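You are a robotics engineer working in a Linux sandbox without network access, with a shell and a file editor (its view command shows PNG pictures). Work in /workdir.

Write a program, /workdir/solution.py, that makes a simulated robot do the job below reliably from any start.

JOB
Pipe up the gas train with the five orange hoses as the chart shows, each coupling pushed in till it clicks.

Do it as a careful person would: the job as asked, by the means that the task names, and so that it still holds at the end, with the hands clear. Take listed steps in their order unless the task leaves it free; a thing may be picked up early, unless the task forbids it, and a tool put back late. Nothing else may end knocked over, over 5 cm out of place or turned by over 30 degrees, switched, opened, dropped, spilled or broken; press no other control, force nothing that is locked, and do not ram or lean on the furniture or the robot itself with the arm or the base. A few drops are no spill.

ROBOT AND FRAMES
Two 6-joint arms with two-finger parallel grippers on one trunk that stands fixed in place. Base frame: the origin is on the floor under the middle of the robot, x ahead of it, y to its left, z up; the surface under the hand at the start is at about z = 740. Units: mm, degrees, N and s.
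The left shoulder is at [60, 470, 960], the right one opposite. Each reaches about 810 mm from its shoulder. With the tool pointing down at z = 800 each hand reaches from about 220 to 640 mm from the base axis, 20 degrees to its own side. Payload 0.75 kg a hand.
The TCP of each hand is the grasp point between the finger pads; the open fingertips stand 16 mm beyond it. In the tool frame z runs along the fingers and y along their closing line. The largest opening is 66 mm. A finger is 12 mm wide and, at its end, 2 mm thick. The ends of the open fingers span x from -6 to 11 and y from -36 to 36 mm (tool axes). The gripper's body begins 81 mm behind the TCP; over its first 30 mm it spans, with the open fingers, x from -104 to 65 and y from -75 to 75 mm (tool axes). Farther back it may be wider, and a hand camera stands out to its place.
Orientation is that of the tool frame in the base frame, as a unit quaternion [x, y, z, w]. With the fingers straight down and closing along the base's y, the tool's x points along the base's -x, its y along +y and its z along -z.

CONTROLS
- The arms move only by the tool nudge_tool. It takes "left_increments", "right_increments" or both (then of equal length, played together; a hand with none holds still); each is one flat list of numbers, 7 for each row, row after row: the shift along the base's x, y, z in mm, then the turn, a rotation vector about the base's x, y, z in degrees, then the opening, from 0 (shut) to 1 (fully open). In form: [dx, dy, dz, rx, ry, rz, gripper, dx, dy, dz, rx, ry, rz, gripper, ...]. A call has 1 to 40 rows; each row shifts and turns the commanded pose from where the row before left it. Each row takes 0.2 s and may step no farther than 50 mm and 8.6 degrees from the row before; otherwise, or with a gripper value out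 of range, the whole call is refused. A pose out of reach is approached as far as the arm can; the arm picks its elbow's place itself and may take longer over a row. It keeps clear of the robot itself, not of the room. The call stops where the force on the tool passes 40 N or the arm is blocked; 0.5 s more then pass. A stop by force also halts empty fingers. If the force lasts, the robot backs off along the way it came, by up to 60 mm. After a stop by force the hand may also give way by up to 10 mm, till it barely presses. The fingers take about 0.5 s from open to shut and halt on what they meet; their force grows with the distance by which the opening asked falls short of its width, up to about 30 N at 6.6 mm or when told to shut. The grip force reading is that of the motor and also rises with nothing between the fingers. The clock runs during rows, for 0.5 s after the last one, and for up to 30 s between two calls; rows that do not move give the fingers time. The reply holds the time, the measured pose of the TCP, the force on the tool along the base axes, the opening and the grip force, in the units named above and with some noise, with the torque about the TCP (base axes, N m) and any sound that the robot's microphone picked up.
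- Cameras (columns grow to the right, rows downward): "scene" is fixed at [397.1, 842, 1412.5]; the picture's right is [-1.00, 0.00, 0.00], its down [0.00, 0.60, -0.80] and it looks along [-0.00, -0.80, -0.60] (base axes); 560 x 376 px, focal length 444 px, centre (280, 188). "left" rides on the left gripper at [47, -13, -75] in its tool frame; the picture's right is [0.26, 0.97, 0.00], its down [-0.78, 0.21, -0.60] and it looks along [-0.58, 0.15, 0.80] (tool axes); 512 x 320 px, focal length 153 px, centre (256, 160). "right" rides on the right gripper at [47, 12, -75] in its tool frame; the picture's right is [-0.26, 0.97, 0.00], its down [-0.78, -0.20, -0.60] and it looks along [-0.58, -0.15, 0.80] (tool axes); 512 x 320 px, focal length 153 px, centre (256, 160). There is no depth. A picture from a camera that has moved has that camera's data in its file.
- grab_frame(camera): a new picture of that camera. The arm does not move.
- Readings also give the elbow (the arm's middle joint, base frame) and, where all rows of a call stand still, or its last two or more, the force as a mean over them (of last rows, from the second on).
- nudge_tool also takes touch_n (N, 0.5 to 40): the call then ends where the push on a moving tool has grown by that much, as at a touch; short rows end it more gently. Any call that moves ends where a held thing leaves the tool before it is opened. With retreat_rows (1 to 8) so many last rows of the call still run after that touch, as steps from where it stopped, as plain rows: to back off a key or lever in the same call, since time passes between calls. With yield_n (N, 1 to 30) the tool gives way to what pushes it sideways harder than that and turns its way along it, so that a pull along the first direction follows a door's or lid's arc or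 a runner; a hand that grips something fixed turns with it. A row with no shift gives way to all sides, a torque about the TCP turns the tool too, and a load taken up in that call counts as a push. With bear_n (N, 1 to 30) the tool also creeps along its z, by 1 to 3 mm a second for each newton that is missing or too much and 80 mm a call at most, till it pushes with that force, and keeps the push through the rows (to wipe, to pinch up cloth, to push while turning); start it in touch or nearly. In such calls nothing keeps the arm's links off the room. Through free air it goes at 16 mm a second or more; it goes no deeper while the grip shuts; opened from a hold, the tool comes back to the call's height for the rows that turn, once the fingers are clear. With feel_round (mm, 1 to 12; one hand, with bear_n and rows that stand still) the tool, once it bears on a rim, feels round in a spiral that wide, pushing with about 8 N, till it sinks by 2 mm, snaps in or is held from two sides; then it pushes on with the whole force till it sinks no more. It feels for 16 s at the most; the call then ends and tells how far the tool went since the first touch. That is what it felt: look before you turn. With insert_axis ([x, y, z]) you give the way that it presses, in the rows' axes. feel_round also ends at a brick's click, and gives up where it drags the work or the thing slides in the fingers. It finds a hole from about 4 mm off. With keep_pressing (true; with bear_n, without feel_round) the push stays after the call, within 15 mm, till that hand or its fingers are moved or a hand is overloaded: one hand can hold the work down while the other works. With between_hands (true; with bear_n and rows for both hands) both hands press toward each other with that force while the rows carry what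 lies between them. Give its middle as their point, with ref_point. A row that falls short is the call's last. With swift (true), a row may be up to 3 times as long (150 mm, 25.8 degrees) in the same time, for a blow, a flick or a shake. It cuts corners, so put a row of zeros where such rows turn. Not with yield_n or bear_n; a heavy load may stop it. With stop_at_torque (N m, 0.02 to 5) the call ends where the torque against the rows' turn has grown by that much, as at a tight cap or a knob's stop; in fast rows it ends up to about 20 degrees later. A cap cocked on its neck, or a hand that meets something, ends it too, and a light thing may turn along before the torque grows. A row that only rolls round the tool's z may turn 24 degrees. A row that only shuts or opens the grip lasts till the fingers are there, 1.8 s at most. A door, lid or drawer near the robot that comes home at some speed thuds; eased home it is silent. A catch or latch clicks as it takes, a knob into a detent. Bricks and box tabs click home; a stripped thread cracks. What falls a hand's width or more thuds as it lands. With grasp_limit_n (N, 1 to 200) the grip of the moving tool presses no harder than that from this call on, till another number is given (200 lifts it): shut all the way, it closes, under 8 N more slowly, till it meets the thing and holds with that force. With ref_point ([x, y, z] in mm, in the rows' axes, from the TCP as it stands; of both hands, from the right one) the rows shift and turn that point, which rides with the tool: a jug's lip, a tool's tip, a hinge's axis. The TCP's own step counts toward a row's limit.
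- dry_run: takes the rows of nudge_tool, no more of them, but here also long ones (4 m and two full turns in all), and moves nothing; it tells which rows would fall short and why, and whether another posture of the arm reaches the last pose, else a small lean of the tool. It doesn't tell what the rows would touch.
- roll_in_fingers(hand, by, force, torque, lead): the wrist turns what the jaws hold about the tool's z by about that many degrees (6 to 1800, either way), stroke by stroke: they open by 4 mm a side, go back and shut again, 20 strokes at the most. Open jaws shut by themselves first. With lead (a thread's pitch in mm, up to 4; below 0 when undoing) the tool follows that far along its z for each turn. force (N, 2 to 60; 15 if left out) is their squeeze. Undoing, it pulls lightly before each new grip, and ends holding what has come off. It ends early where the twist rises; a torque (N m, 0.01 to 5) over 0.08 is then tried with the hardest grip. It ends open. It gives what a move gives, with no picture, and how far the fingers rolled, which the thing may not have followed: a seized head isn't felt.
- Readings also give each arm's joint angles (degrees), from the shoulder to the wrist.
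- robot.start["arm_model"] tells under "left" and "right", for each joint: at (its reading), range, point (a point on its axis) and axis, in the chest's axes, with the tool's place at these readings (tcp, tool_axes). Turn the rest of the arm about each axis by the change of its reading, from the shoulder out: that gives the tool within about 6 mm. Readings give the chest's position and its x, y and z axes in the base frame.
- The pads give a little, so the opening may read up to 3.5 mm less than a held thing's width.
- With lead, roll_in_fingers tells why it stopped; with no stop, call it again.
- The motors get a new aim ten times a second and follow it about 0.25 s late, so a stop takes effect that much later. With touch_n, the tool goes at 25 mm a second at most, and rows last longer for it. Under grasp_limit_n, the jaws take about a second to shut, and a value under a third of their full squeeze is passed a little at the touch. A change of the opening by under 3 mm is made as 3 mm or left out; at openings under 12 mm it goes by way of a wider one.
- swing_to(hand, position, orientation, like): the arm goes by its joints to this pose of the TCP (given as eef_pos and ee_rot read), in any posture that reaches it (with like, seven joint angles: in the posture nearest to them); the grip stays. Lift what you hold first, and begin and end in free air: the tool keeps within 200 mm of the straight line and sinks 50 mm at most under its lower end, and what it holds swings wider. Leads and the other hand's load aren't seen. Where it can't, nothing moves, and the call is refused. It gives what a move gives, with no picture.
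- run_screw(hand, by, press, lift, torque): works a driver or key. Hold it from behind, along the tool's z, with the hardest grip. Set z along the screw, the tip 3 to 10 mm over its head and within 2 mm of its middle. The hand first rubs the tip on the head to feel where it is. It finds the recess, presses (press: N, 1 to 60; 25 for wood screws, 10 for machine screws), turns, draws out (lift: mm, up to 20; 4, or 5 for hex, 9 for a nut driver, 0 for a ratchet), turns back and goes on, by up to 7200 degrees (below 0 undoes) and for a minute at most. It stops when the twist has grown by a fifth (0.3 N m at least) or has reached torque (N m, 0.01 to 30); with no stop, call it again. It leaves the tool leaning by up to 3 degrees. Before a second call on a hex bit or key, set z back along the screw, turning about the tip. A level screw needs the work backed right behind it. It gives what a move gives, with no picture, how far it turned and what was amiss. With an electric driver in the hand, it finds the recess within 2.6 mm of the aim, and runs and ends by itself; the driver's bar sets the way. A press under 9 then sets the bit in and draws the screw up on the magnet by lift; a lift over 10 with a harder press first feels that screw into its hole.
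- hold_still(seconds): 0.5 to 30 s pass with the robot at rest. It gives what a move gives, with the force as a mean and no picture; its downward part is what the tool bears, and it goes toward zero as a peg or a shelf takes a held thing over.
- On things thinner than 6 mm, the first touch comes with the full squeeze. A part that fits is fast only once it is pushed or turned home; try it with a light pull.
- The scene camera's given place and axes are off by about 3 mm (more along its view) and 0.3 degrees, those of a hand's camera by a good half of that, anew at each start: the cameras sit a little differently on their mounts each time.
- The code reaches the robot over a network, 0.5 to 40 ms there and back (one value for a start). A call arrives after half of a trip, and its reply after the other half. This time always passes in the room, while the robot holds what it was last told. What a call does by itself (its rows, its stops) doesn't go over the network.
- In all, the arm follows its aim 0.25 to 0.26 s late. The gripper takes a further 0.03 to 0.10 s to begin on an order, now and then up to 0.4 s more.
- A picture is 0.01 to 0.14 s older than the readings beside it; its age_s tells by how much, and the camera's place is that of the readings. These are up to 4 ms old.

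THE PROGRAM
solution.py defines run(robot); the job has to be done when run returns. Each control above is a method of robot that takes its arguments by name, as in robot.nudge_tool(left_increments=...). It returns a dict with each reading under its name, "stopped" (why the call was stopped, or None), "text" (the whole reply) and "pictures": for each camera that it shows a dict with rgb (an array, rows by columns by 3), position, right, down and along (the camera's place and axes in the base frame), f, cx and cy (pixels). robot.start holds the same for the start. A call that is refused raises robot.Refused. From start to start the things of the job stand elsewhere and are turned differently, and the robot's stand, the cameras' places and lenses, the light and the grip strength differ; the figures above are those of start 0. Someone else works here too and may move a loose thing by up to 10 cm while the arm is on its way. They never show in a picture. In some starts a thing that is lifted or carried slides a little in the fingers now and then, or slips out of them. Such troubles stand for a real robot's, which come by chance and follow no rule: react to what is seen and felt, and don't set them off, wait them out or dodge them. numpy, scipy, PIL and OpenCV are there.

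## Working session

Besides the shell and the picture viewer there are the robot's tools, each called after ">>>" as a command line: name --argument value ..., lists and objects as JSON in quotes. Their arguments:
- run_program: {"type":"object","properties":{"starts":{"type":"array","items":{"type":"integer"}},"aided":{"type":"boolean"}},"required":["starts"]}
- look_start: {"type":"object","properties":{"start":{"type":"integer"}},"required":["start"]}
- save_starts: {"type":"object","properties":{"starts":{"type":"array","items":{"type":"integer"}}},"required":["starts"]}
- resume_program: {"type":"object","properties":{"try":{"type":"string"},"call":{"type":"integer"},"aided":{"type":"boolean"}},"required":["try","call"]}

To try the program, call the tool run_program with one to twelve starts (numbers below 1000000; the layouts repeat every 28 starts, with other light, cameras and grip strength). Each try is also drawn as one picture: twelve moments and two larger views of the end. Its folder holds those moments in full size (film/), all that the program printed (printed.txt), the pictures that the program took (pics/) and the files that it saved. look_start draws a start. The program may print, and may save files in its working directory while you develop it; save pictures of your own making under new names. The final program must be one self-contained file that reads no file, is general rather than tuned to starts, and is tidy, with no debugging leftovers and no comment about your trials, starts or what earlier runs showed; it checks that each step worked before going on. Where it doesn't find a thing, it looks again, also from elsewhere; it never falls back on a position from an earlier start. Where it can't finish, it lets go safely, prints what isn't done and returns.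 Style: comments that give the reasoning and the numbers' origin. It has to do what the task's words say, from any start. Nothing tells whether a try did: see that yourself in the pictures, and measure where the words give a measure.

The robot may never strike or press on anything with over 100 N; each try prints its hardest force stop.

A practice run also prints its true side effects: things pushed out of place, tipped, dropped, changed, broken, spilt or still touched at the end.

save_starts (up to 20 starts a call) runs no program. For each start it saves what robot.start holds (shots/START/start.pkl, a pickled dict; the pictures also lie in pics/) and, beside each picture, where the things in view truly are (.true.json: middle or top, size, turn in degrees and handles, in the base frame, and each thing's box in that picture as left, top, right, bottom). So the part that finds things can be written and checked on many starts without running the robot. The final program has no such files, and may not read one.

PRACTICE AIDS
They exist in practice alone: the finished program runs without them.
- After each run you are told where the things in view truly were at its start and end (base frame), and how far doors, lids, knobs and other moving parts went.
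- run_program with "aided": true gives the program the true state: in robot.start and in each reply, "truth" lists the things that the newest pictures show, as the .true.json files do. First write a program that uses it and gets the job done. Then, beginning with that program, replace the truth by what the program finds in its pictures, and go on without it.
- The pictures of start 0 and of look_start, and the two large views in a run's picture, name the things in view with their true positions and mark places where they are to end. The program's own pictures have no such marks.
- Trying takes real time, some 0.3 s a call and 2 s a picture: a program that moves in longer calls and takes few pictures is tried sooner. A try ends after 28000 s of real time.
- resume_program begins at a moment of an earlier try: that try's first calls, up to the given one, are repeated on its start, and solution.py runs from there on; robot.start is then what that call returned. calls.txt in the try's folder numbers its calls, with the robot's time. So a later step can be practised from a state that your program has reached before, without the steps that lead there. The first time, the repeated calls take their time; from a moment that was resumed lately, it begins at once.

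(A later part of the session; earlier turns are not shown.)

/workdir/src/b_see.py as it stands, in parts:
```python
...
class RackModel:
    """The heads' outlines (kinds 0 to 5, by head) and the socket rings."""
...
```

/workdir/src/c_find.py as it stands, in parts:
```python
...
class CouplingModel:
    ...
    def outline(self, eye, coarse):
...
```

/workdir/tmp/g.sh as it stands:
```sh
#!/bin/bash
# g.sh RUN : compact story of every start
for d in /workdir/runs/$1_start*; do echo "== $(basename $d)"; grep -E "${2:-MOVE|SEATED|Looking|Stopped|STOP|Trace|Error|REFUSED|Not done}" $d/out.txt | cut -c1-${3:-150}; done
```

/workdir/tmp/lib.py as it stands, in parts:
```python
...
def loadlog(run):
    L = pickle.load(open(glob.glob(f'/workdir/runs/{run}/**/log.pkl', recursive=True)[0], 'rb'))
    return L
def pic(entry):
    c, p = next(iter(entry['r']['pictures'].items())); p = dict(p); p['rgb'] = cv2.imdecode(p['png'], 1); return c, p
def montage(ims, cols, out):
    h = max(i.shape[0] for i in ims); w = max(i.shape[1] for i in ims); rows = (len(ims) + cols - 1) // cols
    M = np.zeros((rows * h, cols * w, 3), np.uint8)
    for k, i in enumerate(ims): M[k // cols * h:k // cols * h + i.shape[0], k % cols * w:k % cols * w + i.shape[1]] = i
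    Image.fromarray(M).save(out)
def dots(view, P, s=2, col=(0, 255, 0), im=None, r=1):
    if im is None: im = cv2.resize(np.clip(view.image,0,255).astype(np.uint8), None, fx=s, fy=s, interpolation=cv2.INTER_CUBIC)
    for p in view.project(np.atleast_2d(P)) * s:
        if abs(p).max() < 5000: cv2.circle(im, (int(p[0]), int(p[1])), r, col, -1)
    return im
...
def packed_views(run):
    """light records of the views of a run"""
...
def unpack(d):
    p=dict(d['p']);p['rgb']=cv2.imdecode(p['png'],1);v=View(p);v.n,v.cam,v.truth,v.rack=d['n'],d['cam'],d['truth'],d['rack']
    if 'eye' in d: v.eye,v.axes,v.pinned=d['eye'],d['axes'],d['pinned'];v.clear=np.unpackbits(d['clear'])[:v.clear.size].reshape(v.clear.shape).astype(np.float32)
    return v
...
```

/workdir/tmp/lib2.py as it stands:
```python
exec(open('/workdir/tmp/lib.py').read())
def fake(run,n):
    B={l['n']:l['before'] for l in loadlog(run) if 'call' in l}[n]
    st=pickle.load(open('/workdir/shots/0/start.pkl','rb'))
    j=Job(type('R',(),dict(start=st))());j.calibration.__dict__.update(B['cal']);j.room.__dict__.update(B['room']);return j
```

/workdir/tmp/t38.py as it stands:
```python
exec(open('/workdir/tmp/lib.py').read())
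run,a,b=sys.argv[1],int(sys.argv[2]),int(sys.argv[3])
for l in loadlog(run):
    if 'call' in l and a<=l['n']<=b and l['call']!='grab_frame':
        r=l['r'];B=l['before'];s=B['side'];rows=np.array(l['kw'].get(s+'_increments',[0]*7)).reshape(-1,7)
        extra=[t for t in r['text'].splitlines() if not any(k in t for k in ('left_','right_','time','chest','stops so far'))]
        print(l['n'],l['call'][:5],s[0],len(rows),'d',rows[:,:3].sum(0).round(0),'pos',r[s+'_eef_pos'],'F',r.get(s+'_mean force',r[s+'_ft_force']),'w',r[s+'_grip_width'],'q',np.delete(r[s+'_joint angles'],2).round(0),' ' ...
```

>>> run_program --starts '[55,36,41,30,31,34,35,37,39,40,42,43]' --aided true

```text
start 55: the program ran to its end; ended at 959 s after 659 calls; force stops 0; side effects: none; picture: runs/026_start55/film.png
truly, at the start (base frame, mm): gas hose middle [297.0, 24.0, 744.0]; hose coupling middle [295.0, 206.0, 747.0], turned 0.0 degrees; hose coupling middle [296.0, -157.0, 747.0], turned -180.0 degrees; gas hose middle [336.0, -225.0, 747.0]; hose coupling middle [307.0, -46.0, 748.0], turned 12.0 degrees; hose coupling middle [346.0, -405.0, 747.0], turned -179.0 degrees; gas hose middle [354.0, -71.0, 744.0]; hose coupling middle [410.0, 102.0, 747.0], turned -18.0 degrees; hose coupling middle [295.0, -243.0, 747.0], turned 162.0 degrees; gas hose middle [488.0, -192.0, 744.0]; hose coupling middle [488.0, -10.0, 747.0], turned -1.0 degrees; hose coupling middle [484.0, -373.0, 747.0], turned 179.0 degrees; gas hose middle [457.0, 0.0, 744.0]; hose coupling middle [440.0, 181.0, 747.0], turned 5.0 degrees; hose coupling middle [470.0, -181.0, 747.0], turned -175.0 degrees; hose chart middle [736.0, -75.0, 913.0], turned -102.0 degrees
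truly, at the end (base frame, mm): gas hose middle [557.0, 73.0, 969.0]; hose coupling middle [555.0, 155.0, 877.0], turned 50.0 degrees; hose coupling middle [555.0, -4.0, 877.0], turned 79.0 degrees; gas hose middle [544.0, -219.0, 963.0]; hose coupling middle [555.0, -305.0, 877.0], turned 30.0 degrees; hose coupling middle [555.0, -120.0, 878.0], turned 62.0 degrees; gas hose middle [553.0, 145.0, 960.0]; hose coupling middle [555.0, 248.0, 877.0], turned 129.0 degrees; hose coupling middle [555.0, 40.0, 877.0], turned 115.0 degrees; gas hose middle [557.0, -284.0, 971.0]; hose coupling middle [555.0, -212.0, 877.0], turned 23.0 degrees; hose coupling middle [555.0, -350.0, 877.0], turned 81.0 degrees; gas hose middle [559.0, 15.0, 965.0]; hose coupling middle [555.0, 110.0, 877.0], turned 51.0 degrees; hose coupling middle [555.0, -75.0, 877.0], turned 58.0 degrees; sealing ring middle [335.0, 520.0, 746.0], turned -90.0 degrees
real 926 s, 659 calls

start 36: the program ran to its end; ended at 855 s after 599 calls; force stops 0; side effects: none; picture: runs/026_start36/film.png
truly, at the start (base frame, mm): gas hose middle [320.0, -60.0, 744.0]; hose coupling middle [334.0, 121.0, 747.0], turned -4.0 degrees; hose coupling middle [302.0, -241.0, 747.0], turned 174.0 degrees; gas hose middle [385.0, -100.0, 748.0]; hose coupling middle [481.0, 53.0, 755.0], turned -36.0 degrees; hose coupling middle [311.0, -265.0, 747.0], turned 164.0 degrees; gas hose middle [490.0, -9.0, 755.0]; hose coupling middle [363.0, 120.0, 747.0], turned 43.0 degrees; hose coupling middle [617.0, -136.0, 751.0], turned -134.0 degrees; gas hose middle [359.0, -203.0, 748.0]; hose coupling middle [273.0, -43.0, 748.0], turned 30.0 degrees; hose coupling middle [434.0, -368.0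, 747.0], turned -156.0 degrees; gas hose middle [462.0, 79.0, 744.0]; hose coupling middle [483.0, 260.0, 747.0], turned -7.0 degrees; hose coupling middle [439.0, -101.0, 747.0], turned 173.0 degrees
truly, at the end (base frame, mm): gas hose middle [559.0, 22.0, 968.0]; hose coupling middle [555.0, 105.0, 877.0], turned 51.0 degrees; hose coupling middle [555.0, -54.0, 877.0], turned 46.0 degrees; gas hose middle [542.0, -255.0, 962.0]; hose coupling middle [554.0, -355.0, 877.0], turned 96.0 degrees; hose coupling middle [555.0, -170.0, 877.0], turned 132.0 degrees; gas hose middle [556.0, 91.0, 961.0]; hose coupling middle [555.0, 197.0, 877.0], turned 59.0 degrees; hose coupling middle [555.0, -10.0, 877.0], turned 40.0 degrees; gas hose middle [556.0, -335.0, 971.0]; hose coupling middle [555.0, -262.0, 877.0], turned 51.0 degrees; hose coupling middle [554.0, -399.0, 877.0], turned 53.0 degrees; gas hose middle [552.0, -35.0, 964.0]; hose coupling middle [555.0, 61.0, 877.0], turned 42.0 degrees; hose coupling middle [554.0, -126.0, 877.0], turned 62.0 degrees; sealing ring middle [335.0, 470.0, 746.0], turned -90.0 degrees
real 810 s, 599 calls

start 41: the program ran to its end; ended at 888 s after 609 calls; force stops 0; side effects: none; picture: runs/026_start41/film.png
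truly, at the start (base frame, mm): gas hose middle [316.0, 229.0, 744.0]; hose coupling middle [346.0, 408.0, 747.0], turned -10.0 degrees; hose coupling middle [283.0, 50.0, 747.0], turned 170.0 degrees; gas hose middle [395.0, -6.0, 747.0]; hose coupling middle [332.0, 164.0, 747.0], turned 14.0 degrees; hose coupling middle [481.0, -165.0, 747.0], turned -144.0 degrees; gas hose middle [397.0, 175.0, 745.0]; hose coupling middle [417.0, 355.0, 747.0], turned -4.0 degrees; hose coupling middle [360.0, -2.0, 748.0], turned 167.0 degrees; gas hose middle [426.0, -45.0, 753.0]; hose coupling middle [477.0, 129.0, 749.0], turned -33.0 degrees; hose coupling middle [385.0, -221.0, 747.0], turned 172.0 degrees; gas hose middle [478.0, 246.0, 744.0]; hose coupling middle [501.0, 426.0, 747.0], turned -8.0 degrees; hose coupling middle [452.0, 67.0, 747.0], turned 172.0 degrees
truly, at the end (base frame, mm): gas hose middle [558.0, 172.0, 968.0]; hose coupling middle [555.0, 255.0, 877.0], turned 39.0 degrees; hose coupling middle [555.0, 96.0, 877.0], turned 72.0 degrees; gas hose middle [550.0, -114.0, 964.0]; hose coupling middle [555.0, -19.0, 877.0], turned 70.0 degrees; hose coupling middle [554.0, -205.0, 877.0], turned 59.0 degrees; gas hose middle [538.0, 128.0, 959.0]; hose coupling middle [555.0, 25.0, 877.0], turned 113.0 degrees; hose coupling middle [555.0, 210.0, 877.0], turned 115.0 degrees; gas hose middle [547.0, -174.0, 970.0]; hose coupling middle [554.0, -249.0, 877.0], turned 76.0 degrees; hose coupling middle [555.0, -113.0, 877.0], turned -166.0 degrees; gas hose middle [545.0, 250.0, 958.0]; hose coupling middle [555.0, 140.0, 877.0], turned 114.0 degrees; hose coupling middle [555.0, 347.0, 877.0], turned 135.0 degrees; yellow tray middle [400.0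, -505.0, 757.0], turned -90.0 degrees
real 918 s, 609 calls

start 30: the program ran to its end; ended at 665 s after 491 calls; force stops 0; side effects: none; picture: runs/026_start30/film.png
truly, at the start (base frame, mm): gas hose middle [289.0, 203.0, 744.0]; hose coupling middle [276.0, 384.0, 747.0], turned 3.0 degrees; hose coupling middle [298.0, 22.0, 747.0], turned -177.0 degrees; gas hose middle [318.0, 6.0, 744.0]; hose coupling middle [313.0, 188.0, 747.0], turned 1.0 degrees; hose coupling middle [320.0, -175.0, 747.0], turned -179.0 degrees; gas hose middle [371.0, 207.0, 744.0]; hose coupling middle [394.0, 387.0, 747.0], turned -8.0 degrees; hose coupling middle [346.0, 27.0, 747.0], turned 172.0 degrees; gas hose middle [426.0, 0.0, 745.0]; hose coupling middle [472.0, 176.0, 747.0], turned -17.0 degrees; hose coupling middle [393.0, -178.0, 747.0], turned 174.0 degrees; gas hose middle [451.0, 143.0, 744.0]; hose coupling middle [407.0, 319.0, 747.0], turned 13.0 degrees; hose coupling middle [491.0, -34.0, 747.0], turned -167.0 degrees; hose chart middle [767.0, 20.0, 913.0], turned -92.0 degrees
truly, at the end (base frame, mm): gas hose middle [556.0, 172.0, 968.0]; hose coupling middle [555.0, 255.0, 877.0], turned 36.0 degrees; hose coupling middle [555.0, 96.0, 877.0], turned 21.0 degrees; gas hose middle [547.0, -174.0, 969.0]; hose coupling middle [555.0, -249.0, 877.0], turned 102.0 degrees; hose coupling middle [555.0, -113.0, 877.0], turned 135.0 degrees; gas hose middle [560.0, 245.0, 960.0]; hose coupling middle [555.0, 348.0, 877.0], turned 140.0 degrees; hose coupling middle [555.0, 140.0, 877.0], turned 120.0 degrees; gas hose middle [552.0, 119.0, 965.0]; hose coupling middle [554.0, 211.0, 877.0], turned 124.0 degrees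; hose coupling middle [555.0, 25.0, 877.0], turned 160.0 degrees; gas hose middle [552.0, -115.0, 964.0]; hose coupling middle [555.0, -19.0, 877.0], turned 80.0 degrees; hose coupling middle [554.0, -206.0, 877.0], turned -6.0 degrees; yellow tray middle [400.0, -505.0, 757.0], turned -90.0 degrees
real 649 s, 491 calls

start 31: the program ran to its end; ended at 801 s after 598 calls; force stops 0; side effects: none; picture: runs/026_start31/film.png
truly, at the start (base frame, mm): gas hose middle [239.0, 52.0, 744.0]; hose coupling middle [260.0, 233.0, 747.0], turned -7.0 degrees; hose coupling middle [214.0, -128.0, 747.0], turned 173.0 degrees; gas hose middle [272.0, -241.0, 744.0]; hose coupling middle [259.0, -59.0, 747.0], turned 4.0 degrees; hose coupling middle [282.0, -422.0, 747.0], turned -176.0 degrees; gas hose middle [401.0, -81.0, 744.0]; hose coupling middle [378.0, 99.0, 747.0], turned 7.0 degrees; hose coupling middle [421.0, -262.0, 747.0], turned -173.0 degrees; gas hose middle [375.0, -183.0, 744.0]; hose coupling middle [375.0, -1.0, 747.0], turned 0.0 degrees; hose coupling middle [372.0, -364.0, 747.0], turned 180.0 degrees; gas hose middle [324.0, -30.0, 744.0]; hose coupling middle [337.0, 151.0, 747.0], turned -4.0 degrees; hose coupling middle [309.0, -211.0, 747.0], turned 176.0 degrees; hose chart middle [712.0, -187.0, 913.0], turned -75.0 degrees
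truly, at the end (base frame, mm): gas hose middle [504.0, 21.0, 968.0]; hose coupling middle [505.0, 105.0, 877.0], turned 63.0 degrees; hose coupling middle [505.0, -55.0, 877.0], turned 43.0 degrees; gas hose middle [493.0, -322.0, 968.0]; hose coupling middle [505.0, -399.0, 877.0], turned 104.0 degrees; hose coupling middle [506.0, -263.0, 877.0], turned 137.0 degrees; gas hose middle [496.0, -259.0, 964.0]; hose coupling middle [505.0, -356.0, 877.0], turned 155.0 degrees; hose coupling middle [505.0, -170.0, 877.0], turned 158.0 degrees; gas hose middle [506.0, -31.0, 965.0]; hose coupling middle [505.0, 60.0, 877.0], turned 127.0 degrees; hose coupling middle [505.0, -125.0, 877.0], turned 129.0 degrees; gas hose middle [510.0, 96.0, 960.0]; hose coupling middle [505.0, 197.0, 877.0], turned 129.0 degrees; hose coupling middle [505.0, -10.0, 877.0], turned 130.0 degrees; sealing ring middle [285.0, 470.0, 746.0], turned -90.0 degrees
real 795 s, 598 calls

start 34: the program ran to its end; ended at 692 s after 511 calls; force stops 0; side effects: none; picture: runs/026_start34/film.png
truly, at the start (base frame, mm): gas hose middle [294.0, 293.0, 744.0]; hose coupling middle [351.0, 466.0, 747.0], turned -19.0 degrees; hose coupling middle [235.0, 122.0, 747.0], turned 161.0 degrees; gas hose middle [338.0, 31.0, 744.0]; hose coupling middle [372.0, 209.0, 747.0], turned -15.0 degrees; hose coupling middle [320.0, -149.0, 747.0], turned 177.0 degrees; gas hose middle [320.0, 127.0, 744.0]; hose coupling middle [343.0, 307.0, 747.0], turned -10.0 degrees; hose coupling middle [304.0, -54.0, 747.0], turned 176.0 degrees; gas hose middle [368.0, -63.0, 744.0]; hose coupling middle [361.0, 118.0, 747.0], turned -2.0 degrees; hose coupling middle [396.0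, -242.0, 747.0], turned -166.0 degrees; gas hose middle [426.0, 77.0, 744.0]; hose coupling middle [385.0, 253.0, 747.0], turned 16.0 degrees; hose coupling middle [450.0, -103.0, 747.0], turned -174.0 degrees; hose chart middle [665.0, 141.0, 913.0], turned -94.0 degrees
truly, at the end (base frame, mm): gas hose middle [499.0, 174.0, 968.0]; hose coupling middle [505.0, 255.0, 877.0], turned 60.0 degrees; hose coupling middle [505.0, 96.0, 877.0], turned 10.0 degrees; gas hose middle [511.0, 120.0, 964.0]; hose coupling middle [504.0, 211.0, 877.0], turned 101.0 degrees; hose coupling middle [505.0, 25.0, 877.0], turned 130.0 degrees; gas hose middle [505.0, 246.0, 960.0]; hose coupling middle [504.0, 347.0, 877.0], turned -171.0 degrees; hose coupling middle [505.0, 140.0, 877.0], turned 119.0 degrees; gas hose middle [508.0, -111.0, 965.0]; hose coupling middle [505.0, -20.0, 877.0], turned 148.0 degrees; hose coupling middle [505.0, -205.0, 877.0], turned 130.0 degrees; gas hose middle [504.0, -184.0, 971.0]; hose coupling middle [505.0, -112.0, 877.0], turned 50.0 degrees; hose coupling middle [504.0, -250.0, 877.0], turned 60.0 degrees; yellow tray middle [350.0, -505.0, 757.0], turned -90.0 degrees
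real 665 s, 511 calls

start 35: the program ran to its end; ended at 733 s after 529 calls; force stops 0; side effects: none; picture: runs/026_start35/film.png
truly, at the start (base frame, mm): gas hose middle [314.0, 169.0, 744.0]; hose coupling middle [347.0, 347.0, 747.0], turned -11.0 degrees; hose coupling middle [277.0, -9.0, 747.0], turned 169.0 degrees; gas hose middle [366.0, -140.0, 744.0]; hose coupling middle [348.0, 41.0, 747.0], turned 5.0 degrees; hose coupling middle [380.0, -321.0, 747.0], turned -175.0 degrees; gas hose middle [379.0, 48.0, 746.0]; hose coupling middle [406.0, 227.0, 747.0], turned -8.0 degrees; hose coupling middle [344.0, -130.0, 748.0], turned 168.0 degrees; gas hose middle [457.0, -179.0, 744.0]; hose coupling middle [469.0, 2.0, 747.0], turned -2.0 degrees; hose coupling middle [432.0, -358.0, 747.0], turned 171.0 degrees; gas hose middle [487.0, 13.0, 744.0]; hose coupling middle [476.0, 194.0, 747.0], turned 4.0 degrees; hose coupling middle [497.0, -168.0, 747.0], turned -175.0 degrees; hose chart middle [776.0, -156.0, 913.0], turned -92.0 degrees
truly, at the end (base frame, mm): gas hose middle [554.0, 149.0, 960.0]; hose coupling middle [555.0, 40.0, 877.0], turned 76.0 degrees; hose coupling middle [555.0, 247.0, 877.0], turned 136.0 degrees; gas hose middle [548.0, -285.0, 971.0]; hose coupling middle [555.0, -212.0, 877.0], turned 61.0 degrees; hose coupling middle [554.0, -350.0, 877.0], turned 82.0 degrees; gas hose middle [553.0, 20.0, 964.0]; hose coupling middle [555.0, 111.0, 877.0], turned 143.0 degrees; hose coupling middle [555.0, -75.0, 877.0], turned 110.0 degrees; gas hose middle [551.0, -207.0, 964.0]; hose coupling middle [554.0, -305.0, 877.0], turned 101.0 degrees; hose coupling middle [555.0, -120.0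, 877.0], turned 134.0 degrees; gas hose middle [554.0, 71.0, 968.0]; hose coupling middle [555.0, 155.0, 877.0], turned 20.0 degrees; hose coupling middle [555.0, -5.0, 877.0], turned 89.0 degrees; sealing ring middle [335.0, 520.0, 746.0], turned -90.0 degrees
real 700 s, 529 calls

start 37: the program ran to its end; ended at 909 s after 639 calls; force stops 0; side effects: none; picture: runs/026_start37/film.png
truly, at the start (base frame, mm): gas hose middle [315.0, 209.0, 744.0]; hose coupling middle [340.0, 388.0, 747.0], turned -9.0 degrees; hose coupling middle [286.0, 29.0, 747.0], turned 171.0 degrees; gas hose middle [338.0, -114.0, 744.0]; hose coupling middle [343.0, 68.0, 747.0], turned -2.0 degrees; hose coupling middle [330.0, -295.0, 747.0], turned 178.0 degrees; gas hose middle [374.0, 124.0, 744.0]; hose coupling middle [356.0, 304.0, 747.0], turned 5.0 degrees; hose coupling middle [389.0, -57.0, 747.0], turned -175.0 degrees; gas hose middle [451.0, -137.0, 744.0]; hose coupling middle [494.0, 39.0, 747.0], turned -14.0 degrees; hose coupling middle [405.0, -312.0, 747.0], turned 166.0 degrees; gas hose middle [440.0, 147.0, 744.0]; hose coupling middle [414.0, 327.0, 747.0], turned 8.0 degrees; hose coupling middle [463.0, -33.0, 747.0], turned -172.0 degrees
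truly, at the end (base frame, mm): gas hose middle [558.0, 191.0, 960.0]; hose coupling middle [555.0, 297.0, 877.0], turned 54.0 degrees; hose coupling middle [555.0, 90.0, 877.0], turned 4.0 degrees; gas hose middle [546.0, -169.0, 963.0]; hose coupling middle [555.0, -255.0, 877.0], turned 43.0 degrees; hose coupling middle [555.0, -70.0, 877.0], turned 98.0 degrees; gas hose middle [555.0, 123.0, 969.0]; hose coupling middle [555.0, 205.0, 877.0], turned 50.0 degrees; hose coupling middle [555.0, 46.0, 877.0], turned 61.0 degrees; gas hose middle [536.0, -221.0, 966.0]; hose coupling middle [554.0, -299.0, 877.0], turned 112.0 degrees; hose coupling middle [555.0, -163.0, 877.0], turned 131.0 degrees; gas hose middle [552.0, 65.0, 964.0]; hose coupling middle [555.0, 160.0, 877.0], turned 71.0 degrees; hose coupling middle [554.0, -26.0, 877.0], turned 40.0 degrees; yellow tray middle [400.0, -555.0, 757.0], turned -90.0 degrees
real 905 s, 639 calls

start 39: the program ran to its end; ended at 810 s after 596 calls; force stops 0; side effects: none; picture: runs/026_start39/film.png
truly, at the start (base frame, mm): gas hose middle [251.0, 208.0, 744.0]; hose coupling middle [253.0, 389.0, 747.0], turned -1.0 degrees; hose coupling middle [245.0, 26.0, 747.0], turned 179.0 degrees; gas hose middle [294.0, -1.0, 744.0]; hose coupling middle [283.0, 180.0, 747.0], turned 3.0 degrees; hose coupling middle [301.0, -183.0, 747.0], turned -177.0 degrees; gas hose middle [442.0, 105.0, 744.0]; hose coupling middle [441.0, 287.0, 747.0], turned 0.0 degrees; hose coupling middle [439.0, -77.0, 747.0], turned 180.0 degrees; gas hose middle [377.0, 34.0, 747.0]; hose coupling middle [319.0, 205.0, 748.0], turned 22.0 degrees; hose coupling middle [416.0, -143.0, 747.0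], turned -170.0 degrees; gas hose middle [363.0, 131.0, 744.0]; hose coupling middle [403.0, 308.0, 747.0], turned -11.0 degrees; hose coupling middle [318.0, -45.0, 747.0], turned 168.0 degrees
truly, at the end (base frame, mm): gas hose middle [502.0, -115.0, 964.0]; hose coupling middle [505.0, -20.0, 877.0], turned 80.0 degrees; hose coupling middle [504.0, -206.0, 877.0], turned -10.0 degrees; gas hose middle [496.0, -172.0, 969.0]; hose coupling middle [505.0, -249.0, 877.0], turned 99.0 degrees; hose coupling middle [506.0, -113.0, 877.0], turned 131.0 degrees; gas hose middle [509.0, 116.0, 964.0]; hose coupling middle [505.0, 211.0, 877.0], turned 48.0 degrees; hose coupling middle [505.0, 25.0, 877.0], turned 60.0 degrees; gas hose middle [505.0, 176.0, 969.0]; hose coupling middle [505.0, 254.0, 877.0], turned 157.0 degrees; hose coupling middle [505.0, 96.0, 877.0], turned 131.0 degrees; gas hose middle [511.0, 246.0, 960.0]; hose coupling middle [504.0, 348.0, 877.0], turned 129.0 degrees; hose coupling middle [505.0, 140.0, 877.0], turned 128.0 degrees; yellow tray middle [350.0, -505.0, 757.0], turned -90.0 degrees
real 808 s, 596 calls

start 40: the program ran to its end; ended at 767 s after 547 calls; force stops 0; side effects: none; picture: runs/026_start40/film.png
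truly, at the start (base frame, mm): gas hose middle [337.0, 163.0, 744.0]; hose coupling middle [401.0, 333.0, 747.0], turned -21.0 degrees; hose coupling middle [270.0, -6.0, 747.0], turned 159.0 degrees; gas hose middle [314.0, -215.0, 744.0]; hose coupling middle [323.0, -34.0, 749.0], turned -1.0 degrees; hose coupling middle [293.0, -395.0, 747.0], turned 173.0 degrees; gas hose middle [339.0, 30.0, 744.0]; hose coupling middle [399.0, 201.0, 747.0], turned -18.0 degrees; hose coupling middle [276.0, -140.0, 747.0], turned 161.0 degrees; gas hose middle [336.0, -118.0, 752.0]; hose coupling middle [289.0, 55.0, 755.0], turned 20.0 degrees; hose coupling middle [353.0, -298.0, 747.0], turned -179.0 degrees; gas hose middle [456.0, 84.0, 744.0]; hose coupling middle [435.0, 264.0, 747.0], turned 6.0 degrees; hose coupling middle [473.0, -97.0, 747.0], turned -174.0 degrees; hose chart middle [742.0, 45.0, 913.0], turned -93.0 degrees
truly, at the end (base frame, mm): gas hose middle [555.0, 141.0, 961.0]; hose coupling middle [555.0, 248.0, 877.0], turned 41.0 degrees; hose coupling middle [554.0, 40.0, 877.0], turned 59.0 degrees; gas hose middle [542.0, -204.0, 962.0]; hose coupling middle [554.0, -305.0, 877.0], turned 101.0 degrees; hose coupling middle [556.0, -120.0, 877.0], turned 128.0 degrees; gas hose middle [550.0, 16.0, 964.0]; hose coupling middle [555.0, 111.0, 877.0], turned 77.0 degrees; hose coupling middle [555.0, -75.0, 877.0], turned -3.0 degrees; gas hose middle [555.0, -284.0, 971.0]; hose coupling middle [555.0, -212.0, 877.0], turned 49.0 degrees; hose coupling middle [555.0, -350.0, 877.0], turned 39.0 degrees; gas hose middle [560.0, 72.0, 968.0]; hose coupling middle [555.0, 155.0, 877.0], turned 51.0 degrees; hose coupling middle [555.0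, -4.0, 877.0], turned 72.0 degrees; sealing ring middle [335.0, 520.0, 746.0], turned -90.0 degrees
real 720 s, 547 calls

start 42: the program ran to its end; ended at 816 s after 598 calls; force stops 0; side effects: none; picture: runs/026_start42/film.png
truly, at the start (base frame, mm): gas hose middle [292.0, 72.0, 744.0]; hose coupling middle [338.0, 248.0, 747.0], turned -15.0 degrees; hose coupling middle [243.0, -103.0, 747.0], turned 165.0 degrees; gas hose middle [272.0, -136.0, 748.0]; hose coupling middle [235.0, 41.0, 748.0], turned 14.0 degrees; hose coupling middle [295.0, -316.0, 747.0], turned -175.0 degrees; gas hose middle [355.0, -38.0, 744.0]; hose coupling middle [373.0, 143.0, 747.0], turned -6.0 degrees; hose coupling middle [334.0, -218.0, 747.0], turned 174.0 degrees; gas hose middle [371.0, -180.0, 745.0]; hose coupling middle [423.0, -7.0, 753.0], turned -22.0 degrees; hose coupling middle [343.0, -359.0, 747.0], turned 177.0 degrees; gas hose middle [430.0, -31.0, 744.0]; hose coupling middle [425.0, 151.0, 747.0], turned -2.0 degrees; hose coupling middle [448.0, -211.0, 747.0], turned -172.0 degrees; hose chart middle [711.0, -157.0, 913.0], turned -83.0 degrees
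truly, at the end (base frame, mm): gas hose middle [503.0, 22.0, 968.0]; hose coupling middle [505.0, 105.0, 877.0], turned 50.0 degrees; hose coupling middle [505.0, -55.0, 877.0], turned 61.0 degrees; gas hose middle [487.0, -321.0, 967.0]; hose coupling middle [504.0, -399.0, 877.0], turned 142.0 degrees; hose coupling middle [505.0, -263.0, 877.0], turned 125.0 degrees; gas hose middle [510.0, 94.0, 960.0]; hose coupling middle [505.0, 197.0, 877.0], turned 121.0 degrees; hose coupling middle [505.0, -10.0, 877.0], turned 129.0 degrees; gas hose middle [498.0, -257.0, 964.0]; hose coupling middle [505.0, -355.0, 877.0], turned 110.0 degrees; hose coupling middle [505.0, -170.0, 878.0], turned 137.0 degrees; gas hose middle [506.0, -35.0, 964.0]; hose coupling middle [505.0, 60.0, 877.0], turned 40.0 degrees; hose coupling middle [505.0, -125.0, 877.0], turned 63.0 degrees; sealing ring middle [285.0, 470.0, 746.0], turned -90.0 degrees
real 790 s, 598 calls

start 43: the program ran to its end; ended at 737 s after 527 calls; force stops 0; side effects: none; picture: runs/026_start43/film.png
truly, at the start (base frame, mm): gas hose middle [315.0, 297.0, 744.0]; hose coupling middle [351.0, 475.0, 747.0], turned -12.0 degrees; hose coupling middle [277.0, 120.0, 747.0], turned 168.0 degrees; gas hose middle [327.0, -68.0, 744.0]; hose coupling middle [319.0, 113.0, 747.0], turned 2.0 degrees; hose coupling middle [333.0, -250.0, 747.0], turned -178.0 degrees; gas hose middle [388.0, 243.0, 744.0]; hose coupling middle [400.0, 425.0, 747.0], turned -4.0 degrees; hose coupling middle [373.0, 62.0, 747.0], turned 176.0 degrees; gas hose middle [460.0, 64.0, 747.0]; hose coupling middle [463.0, 245.0, 748.0], turned 0.0 degrees; hose coupling middle [449.0, -118.0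, 747.0], turned 176.0 degrees; gas hose middle [473.0, 183.0, 744.0]; hose coupling middle [501.0, 362.0, 747.0], turned -9.0 degrees; hose coupling middle [443.0, 4.0, 747.0], turned 171.0 degrees; hose chart middle [757.0, -45.0, 913.0], turned -107.0 degrees
truly, at the end (base frame, mm): gas hose middle [550.0, -115.0, 964.0]; hose coupling middle [555.0, -19.0, 877.0], turned 71.0 degrees; hose coupling middle [554.0, -205.0, 877.0], turned -9.0 degrees; gas hose middle [545.0, -172.0, 969.0]; hose coupling middle [554.0, -249.0, 878.0], turned 117.0 degrees; hose coupling middle [556.0, -112.0, 877.0], turned 133.0 degrees; gas hose middle [548.0, 184.0, 967.0]; hose coupling middle [555.0, 96.0, 877.0], turned 103.0 degrees; hose coupling middle [555.0, 255.0, 877.0], turned 135.0 degrees; gas hose middle [539.0, 128.0, 959.0]; hose coupling middle [555.0, 25.0, 877.0], turned 66.0 degrees; hose coupling middle [555.0, 211.0, 877.0], turned 149.0 degrees; gas hose middle [550.0, 245.0, 960.0]; hose coupling middle [554.0, 348.0, 877.0], turned 145.0 degrees; hose coupling middle [555.0, 140.0, 877.0], turned 70.0 degrees; yellow tray middle [400.0, -505.0, 757.0], turned -90.0 degrees
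real 745 s, 527 calls
```

```bash
cd /workdir && tmp/g.sh 026 'Looking|Letting|Stopped|Trace|Error|REFUSED|MOVE None|SEATED.*False|SEATED.* [1-9]$|INSPECT.*None|left in|STOP|astride|Not done' 170; grep -h INSPECT runs/026_*/out.txt | awk '{print $NF}' | sort -g | sed -n '1p;2p;60p;119p;120p;$p'
```

```text
== 026_start30
== 026_start31
== 026_start34
== 026_start35
== 026_start36
[457] Looking again: the nut is not between the fingers
== 026_start37
[271] SEATED TRAP IN True -0.1 1
== 026_start39
[348] Looking again: the stem could not be lined up
[357] left in TRAP OUT None
== 026_start40
== 026_start41
== 026_start42
[317] SEATED WASHER OUT True 0.3 1
== 026_start43
== 026_start55
-1.241126467808062
-1.2095178494032304
-0.23604405998953482
0.7360060878304786
0.8126319016683361
0.8126319016683361
```

View /workdir/runs/026_start36/film.png

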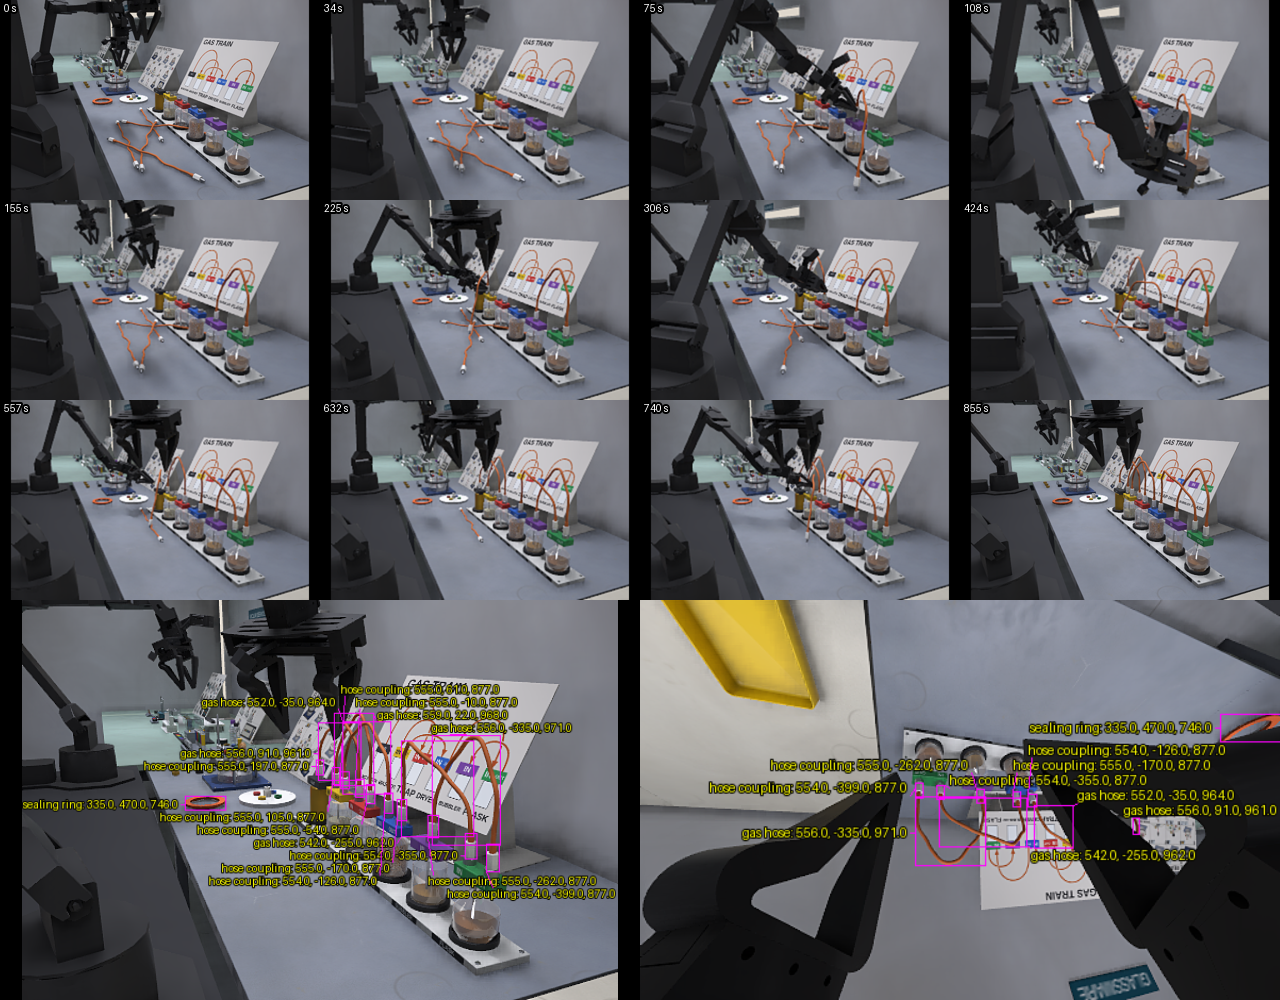

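```bash
cd /workdir && awk -F'[][]' '$2>=435 && $2<=460' runs/026_start36/out.txt | cut -c1-240; echo; awk -F'[][]' '$2>=305 && $2<=360' runs/026_start39/out.txt | cut -c1-200
```

```text
[435]    push 16 0 [-0.4  0.3 -6.5] [ 2.7  1.2 23.7] heard: snap
[439]    standing 0.66 gap -0.1
[439]       true seat [554.0, -10.0, 877.0] seen-true [14.2 -1.7  0.1] tilt true 2 seen 0
[440] SEATED TRAP IN True -0.1 0
[449] found [(0.97, [([496.0, 259.0, 748.0], 0.8, 0.0), ([449.0, -101.0, 749.0], 0.78, 0.0)]), (0.4, [([645.0, -33.0, 817.0], 0.35, 19.4)])]
[449] MOVE DRYER IN  right cost 4.9 [ 449.2 -100.5  748.6] [-0.1 -1.  -0.1] 138 [ 44.3  53.1  63.   -1.4  65.3 -41.3]
[451]    refind 0.77 [0.9, 0.84] [ 2.  -1.  -1.7] [-0.1 -1.  -0. ] [-0.1 -1.  -0.1]
[451]       true pick [437.0, -100.0, 747.0] seen-true [14.2 -1.5  0. ] tilt true 90 seen 90
[453]    refind 0.74 [0.83, 0.78] [-0.7 -1.   0.8] [-0.1 -1.  -0. ] [-0.1 -1.  -0. ]
[453]       true pick [437.0, -100.0, 747.0] seen-true [13.5 -2.5  0. ] tilt true 90 seen 90
[457]    closed 0.0 [ 7.2  2.5 17.7] slant 82.7
[457] Looking again: the nut is not between the fingers

[308] found [(0.97, [([440.0, -69.0, 749.0], 0.91, 0.4)]), (0.97, [([440.0, 339.0, 748.0], 0.64, 4.0), ([425.0, -26.0, 749.0], 0.57, 7.4)])]
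[308] MOVE TRAP OUT  right cost 6.8 [440.3 -69.3 749.3] [ 0.  -1.  -0.1] 138 [ 53.   48.2  75.6 -22.8  47.3 -22.8]
[311]    refind 0.76 [0.84, 0.78] [ 2.3 -0.2 -2. ] [-0. -1. -0.] [ 0.  -1.  -0.1]
[311]       true pick [439.0, -77.0, 747.0] seen-true [3.6 7.5 0. ] tilt true 90 seen 90
[313]    refind 0.74 [0.89, 0.84] [0.6 0.1 1.2] [ 0. -1. -0.] [-0. -1. -0.]
[313]       true pick [439.0, -77.0, 747.0] seen-true [4.2 7.6 0. ] tilt true 90 seen 90
[316]    refind 0.72 [0.77, 0.7] [-0.2 -0.4  1.7] [ 0. -1. -0.] [ 0. -1. -0.]
[316]       true pick [439.0, -77.0, 747.0] seen-true [4.1 7.1 0. ] tilt true 90 seen 90
[319]    closed 12.6 [ 6.4 -0.1 16.3] slant 82.1
[321]       true held [396.0, -76.0, 820.0] seen-true [ 4.2  7.1 -1.5] tilt true 92 seen 88
[321]    held False 0.55 [0.49, 0.16, 0.51, 0.41, 0.35, 0.16, 0.31] [ 5.5 -0.5 10.6] slant 80.4 side -0.3
[321]    seat az 40 [ 57.   51.7  70.8  38.2 -27.7 -31.6] from [ 58.1  41.1  75.  -23.6  62.1 -19.9]
[326]       true held [440.0, 93.0, 916.0] seen-true [0.3 7.1 0.5] tilt true 5 seen 5
[326]    held False 0.64 [0.63, 0.33, 0.34, 0.57, 0.47, 0.29, 0.25] [ 6.1 -0.2  9.3] slant 84.6 side -0.3
[328]       true held [507.0, 92.0, 901.0] seen-true [0.9 9.3 0.2] tilt true 1 seen 1
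[328]    held False 0.67 [0.67, 0.46, 0.41, 0.51, 0.54, 0.28, 0.27] [ 6.  -0.3  9.6] slant 84.8 side -0.2
[328]    sight False [ 0.3 33.  63.7  5.6] miss [ 1.  -4.1 11.4] tilt [-0.6  0.2] fk-seen [-0.3 -0.4 -1.5]
[332]       true held [503.0, 95.0, 893.0] seen-true [1.5 9.1 0.6] tilt true 0 seen 0
[332]    held True 0.66 [0.65, 0.49, 0.3, 0.53, 0.5, 0.26, 0.27] [ 6.  -0.3  9.6] slant 84.8 side -0.2
[332]    sight False [ 0.2 47.  40.   9.3] miss [0.5 0.  3.8] tilt [ 0.2 -0.1] fk-seen [-0.4 -0.6 -1.6]
[334]       true held [503.0, 94.0, 893.0] seen-true [1.5 9.4 0. ] tilt true 0 seen 0
[334]    held True 0.67 [0.67, 0.4, 0.33, 0.52, 0.51, 0.24, 0.27] [ 6.1 -0.3  9.6] slant 84.8 side -0.2
[334]    sight False [ 0.3 45.  39.  16.3] miss [-0.  -0.4  3.2] tilt [0.1 0.1] fk-seen [-0.8 -0.3 -1.4]
[338]       true held [503.0, 94.0, 892.0] seen-true [1.5 8.8 0.9] tilt true 1 seen 0
[338]    held True 0.65 [0.66, 0.5, 0.34, 0.55, 0.49, 0.25, 0.29] [ 6.  -0.2  9.6] slant 84.8 side -0.2
[338]    sight False [ 0.3 52.  41.6 10.6] miss [-0.5 -0.9  3.1] tilt [-0.2  0.1] fk-seen [-0.7 -0.6 -1.6]
[342]       true held [502.0, 95.0, 892.0] seen-true [1.3 9.1 0.8] tilt true 0 seen 0
[342]    held True 0.68 [0.68, 0.49, 0.45, 0.53, 0.59, 0.25, 0.28] [ 6.  -0.3  9.6] slant 84.8 side -0.2
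[342]    sight False [ 0.3 55.  49.6 12. ] miss [-0.5  0.7  3. ] tilt [ 0.3 -0.3] fk-seen [-0.3 -0.7 -1.5]
[346]       true held [504.0, 93.0, 892.0] seen-true [1.5 9.5 1. ] tilt true 0 seen 0
[346]    held True 0.66 [0.69, 0.48, 0.36, 0.56, 0.47, 0.25, 0.32] [ 6.  -0.2  9.6] slant 84.8 side -0.2
[346]    sight False [ 0.3 49.  46.6 13.8] miss [ 0.1 -1.8  3.2] tilt [ 0.1 -0.1] fk-seen [-0.2 -0.5 -1.5]
[348] Looking again: the stem could not be lined up
[357] left in TRAP OUT None
```

```bash
cd /workdir && python tmp/t38.py 026_start36 450 458; python - <<'EOF'
exec(open("/workdir/tmp/lib2.py").read())
L={l['n']:l for l in loadlog('026_start39') if l.get('call')=='grab_frame'}
L2={l['n']:l for l in loadlog('026_start36') if l.get('call')=='grab_frame'}
V={v['n']:v for v in packed_views('026_start39')}
ims=[]
for n in (328,334):
    v=unpack(V[n]);o,A=v.rack
    P=RackModel(V[n]['before']['room']['plugged']).outline((v.eye-o)@A,False)[0]
    ims.append(dots(v,o+P@A.T,s=2))
for n in (451,453): ims.append(cv2.resize(pic(L2[n])[1]['rgb'],None,fx=2,fy=2,interpolation=cv2.INTER_CUBIC))
montage(ims,2,'/workdir/tmp/a.png')
EOF
```

```text
450 nudge r 15 d [  83.  115. -233.] pos [440.9, -98.5, 806.9] F [-6.07, -5.58, 0.81] w 29.0 q [ 45.  49.  61.  -2.  74. -40.] right joints allow a turn about the tool's z of: [210.0, -130.0]
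452 nudge r 3 d [ -1.  -0. -34.] pos [443.7, -102.5, 772.3] F [-7.1, -6.4, 0.9] w 29.0 q [ 46.  56.  55.  -7.  78. -38.] right joints allow a turn about the tool's z of: [210.0, -130.0]
454 nudge r 2 d [ -1.  -8. -18.] pos [442.5, -106.6, 757.9] F [0.6, 0.7, 1.6] w 29.0 q [ 46.  57.  56.  -6.  77. -36.] right joints allow a turn about the tool's z of: [210.0, -140.0]
455 nudge r 2 d [-1.  7.  5.] pos [441.7, -105.4, 758.2] F [-5.5, -5.6, 0.8] w 29.0 q [ 46.  58.  55.  -6.  77. -36.] right joints allow a turn about the tool's z of: [210.0, -140.0]
456 nudge r 3 d [ 6.  5. 19.] pos [444.8, -100.5, 765.7] F [6.1, 4.9, -2.9] w 29.0 q [ 46.  57.  55.  -6.  77. -36.] right joints allow a turn about the tool's z of: [210.0, -140.0]
457 nudge r 4 d [0. 0. 0.] pos [446.6, -97.4, 774.0] F [3.4, 3.1, -0.8] w 0.0 q [ 46.  56.  55.  -6.  77. -36.] right joints allow a turn about the tool's z of: [210.0, -140.0]
458 nudge r 4 d [0. 0. 0.] pos [446.5, -97.5, 774.0] F [2.24, 1.82, -0.68] w 29.0 q [ 46.  56.  55.  -6.  77. -36.] right joints allow a turn about the tool's z of: [210.0, -140.0]
```

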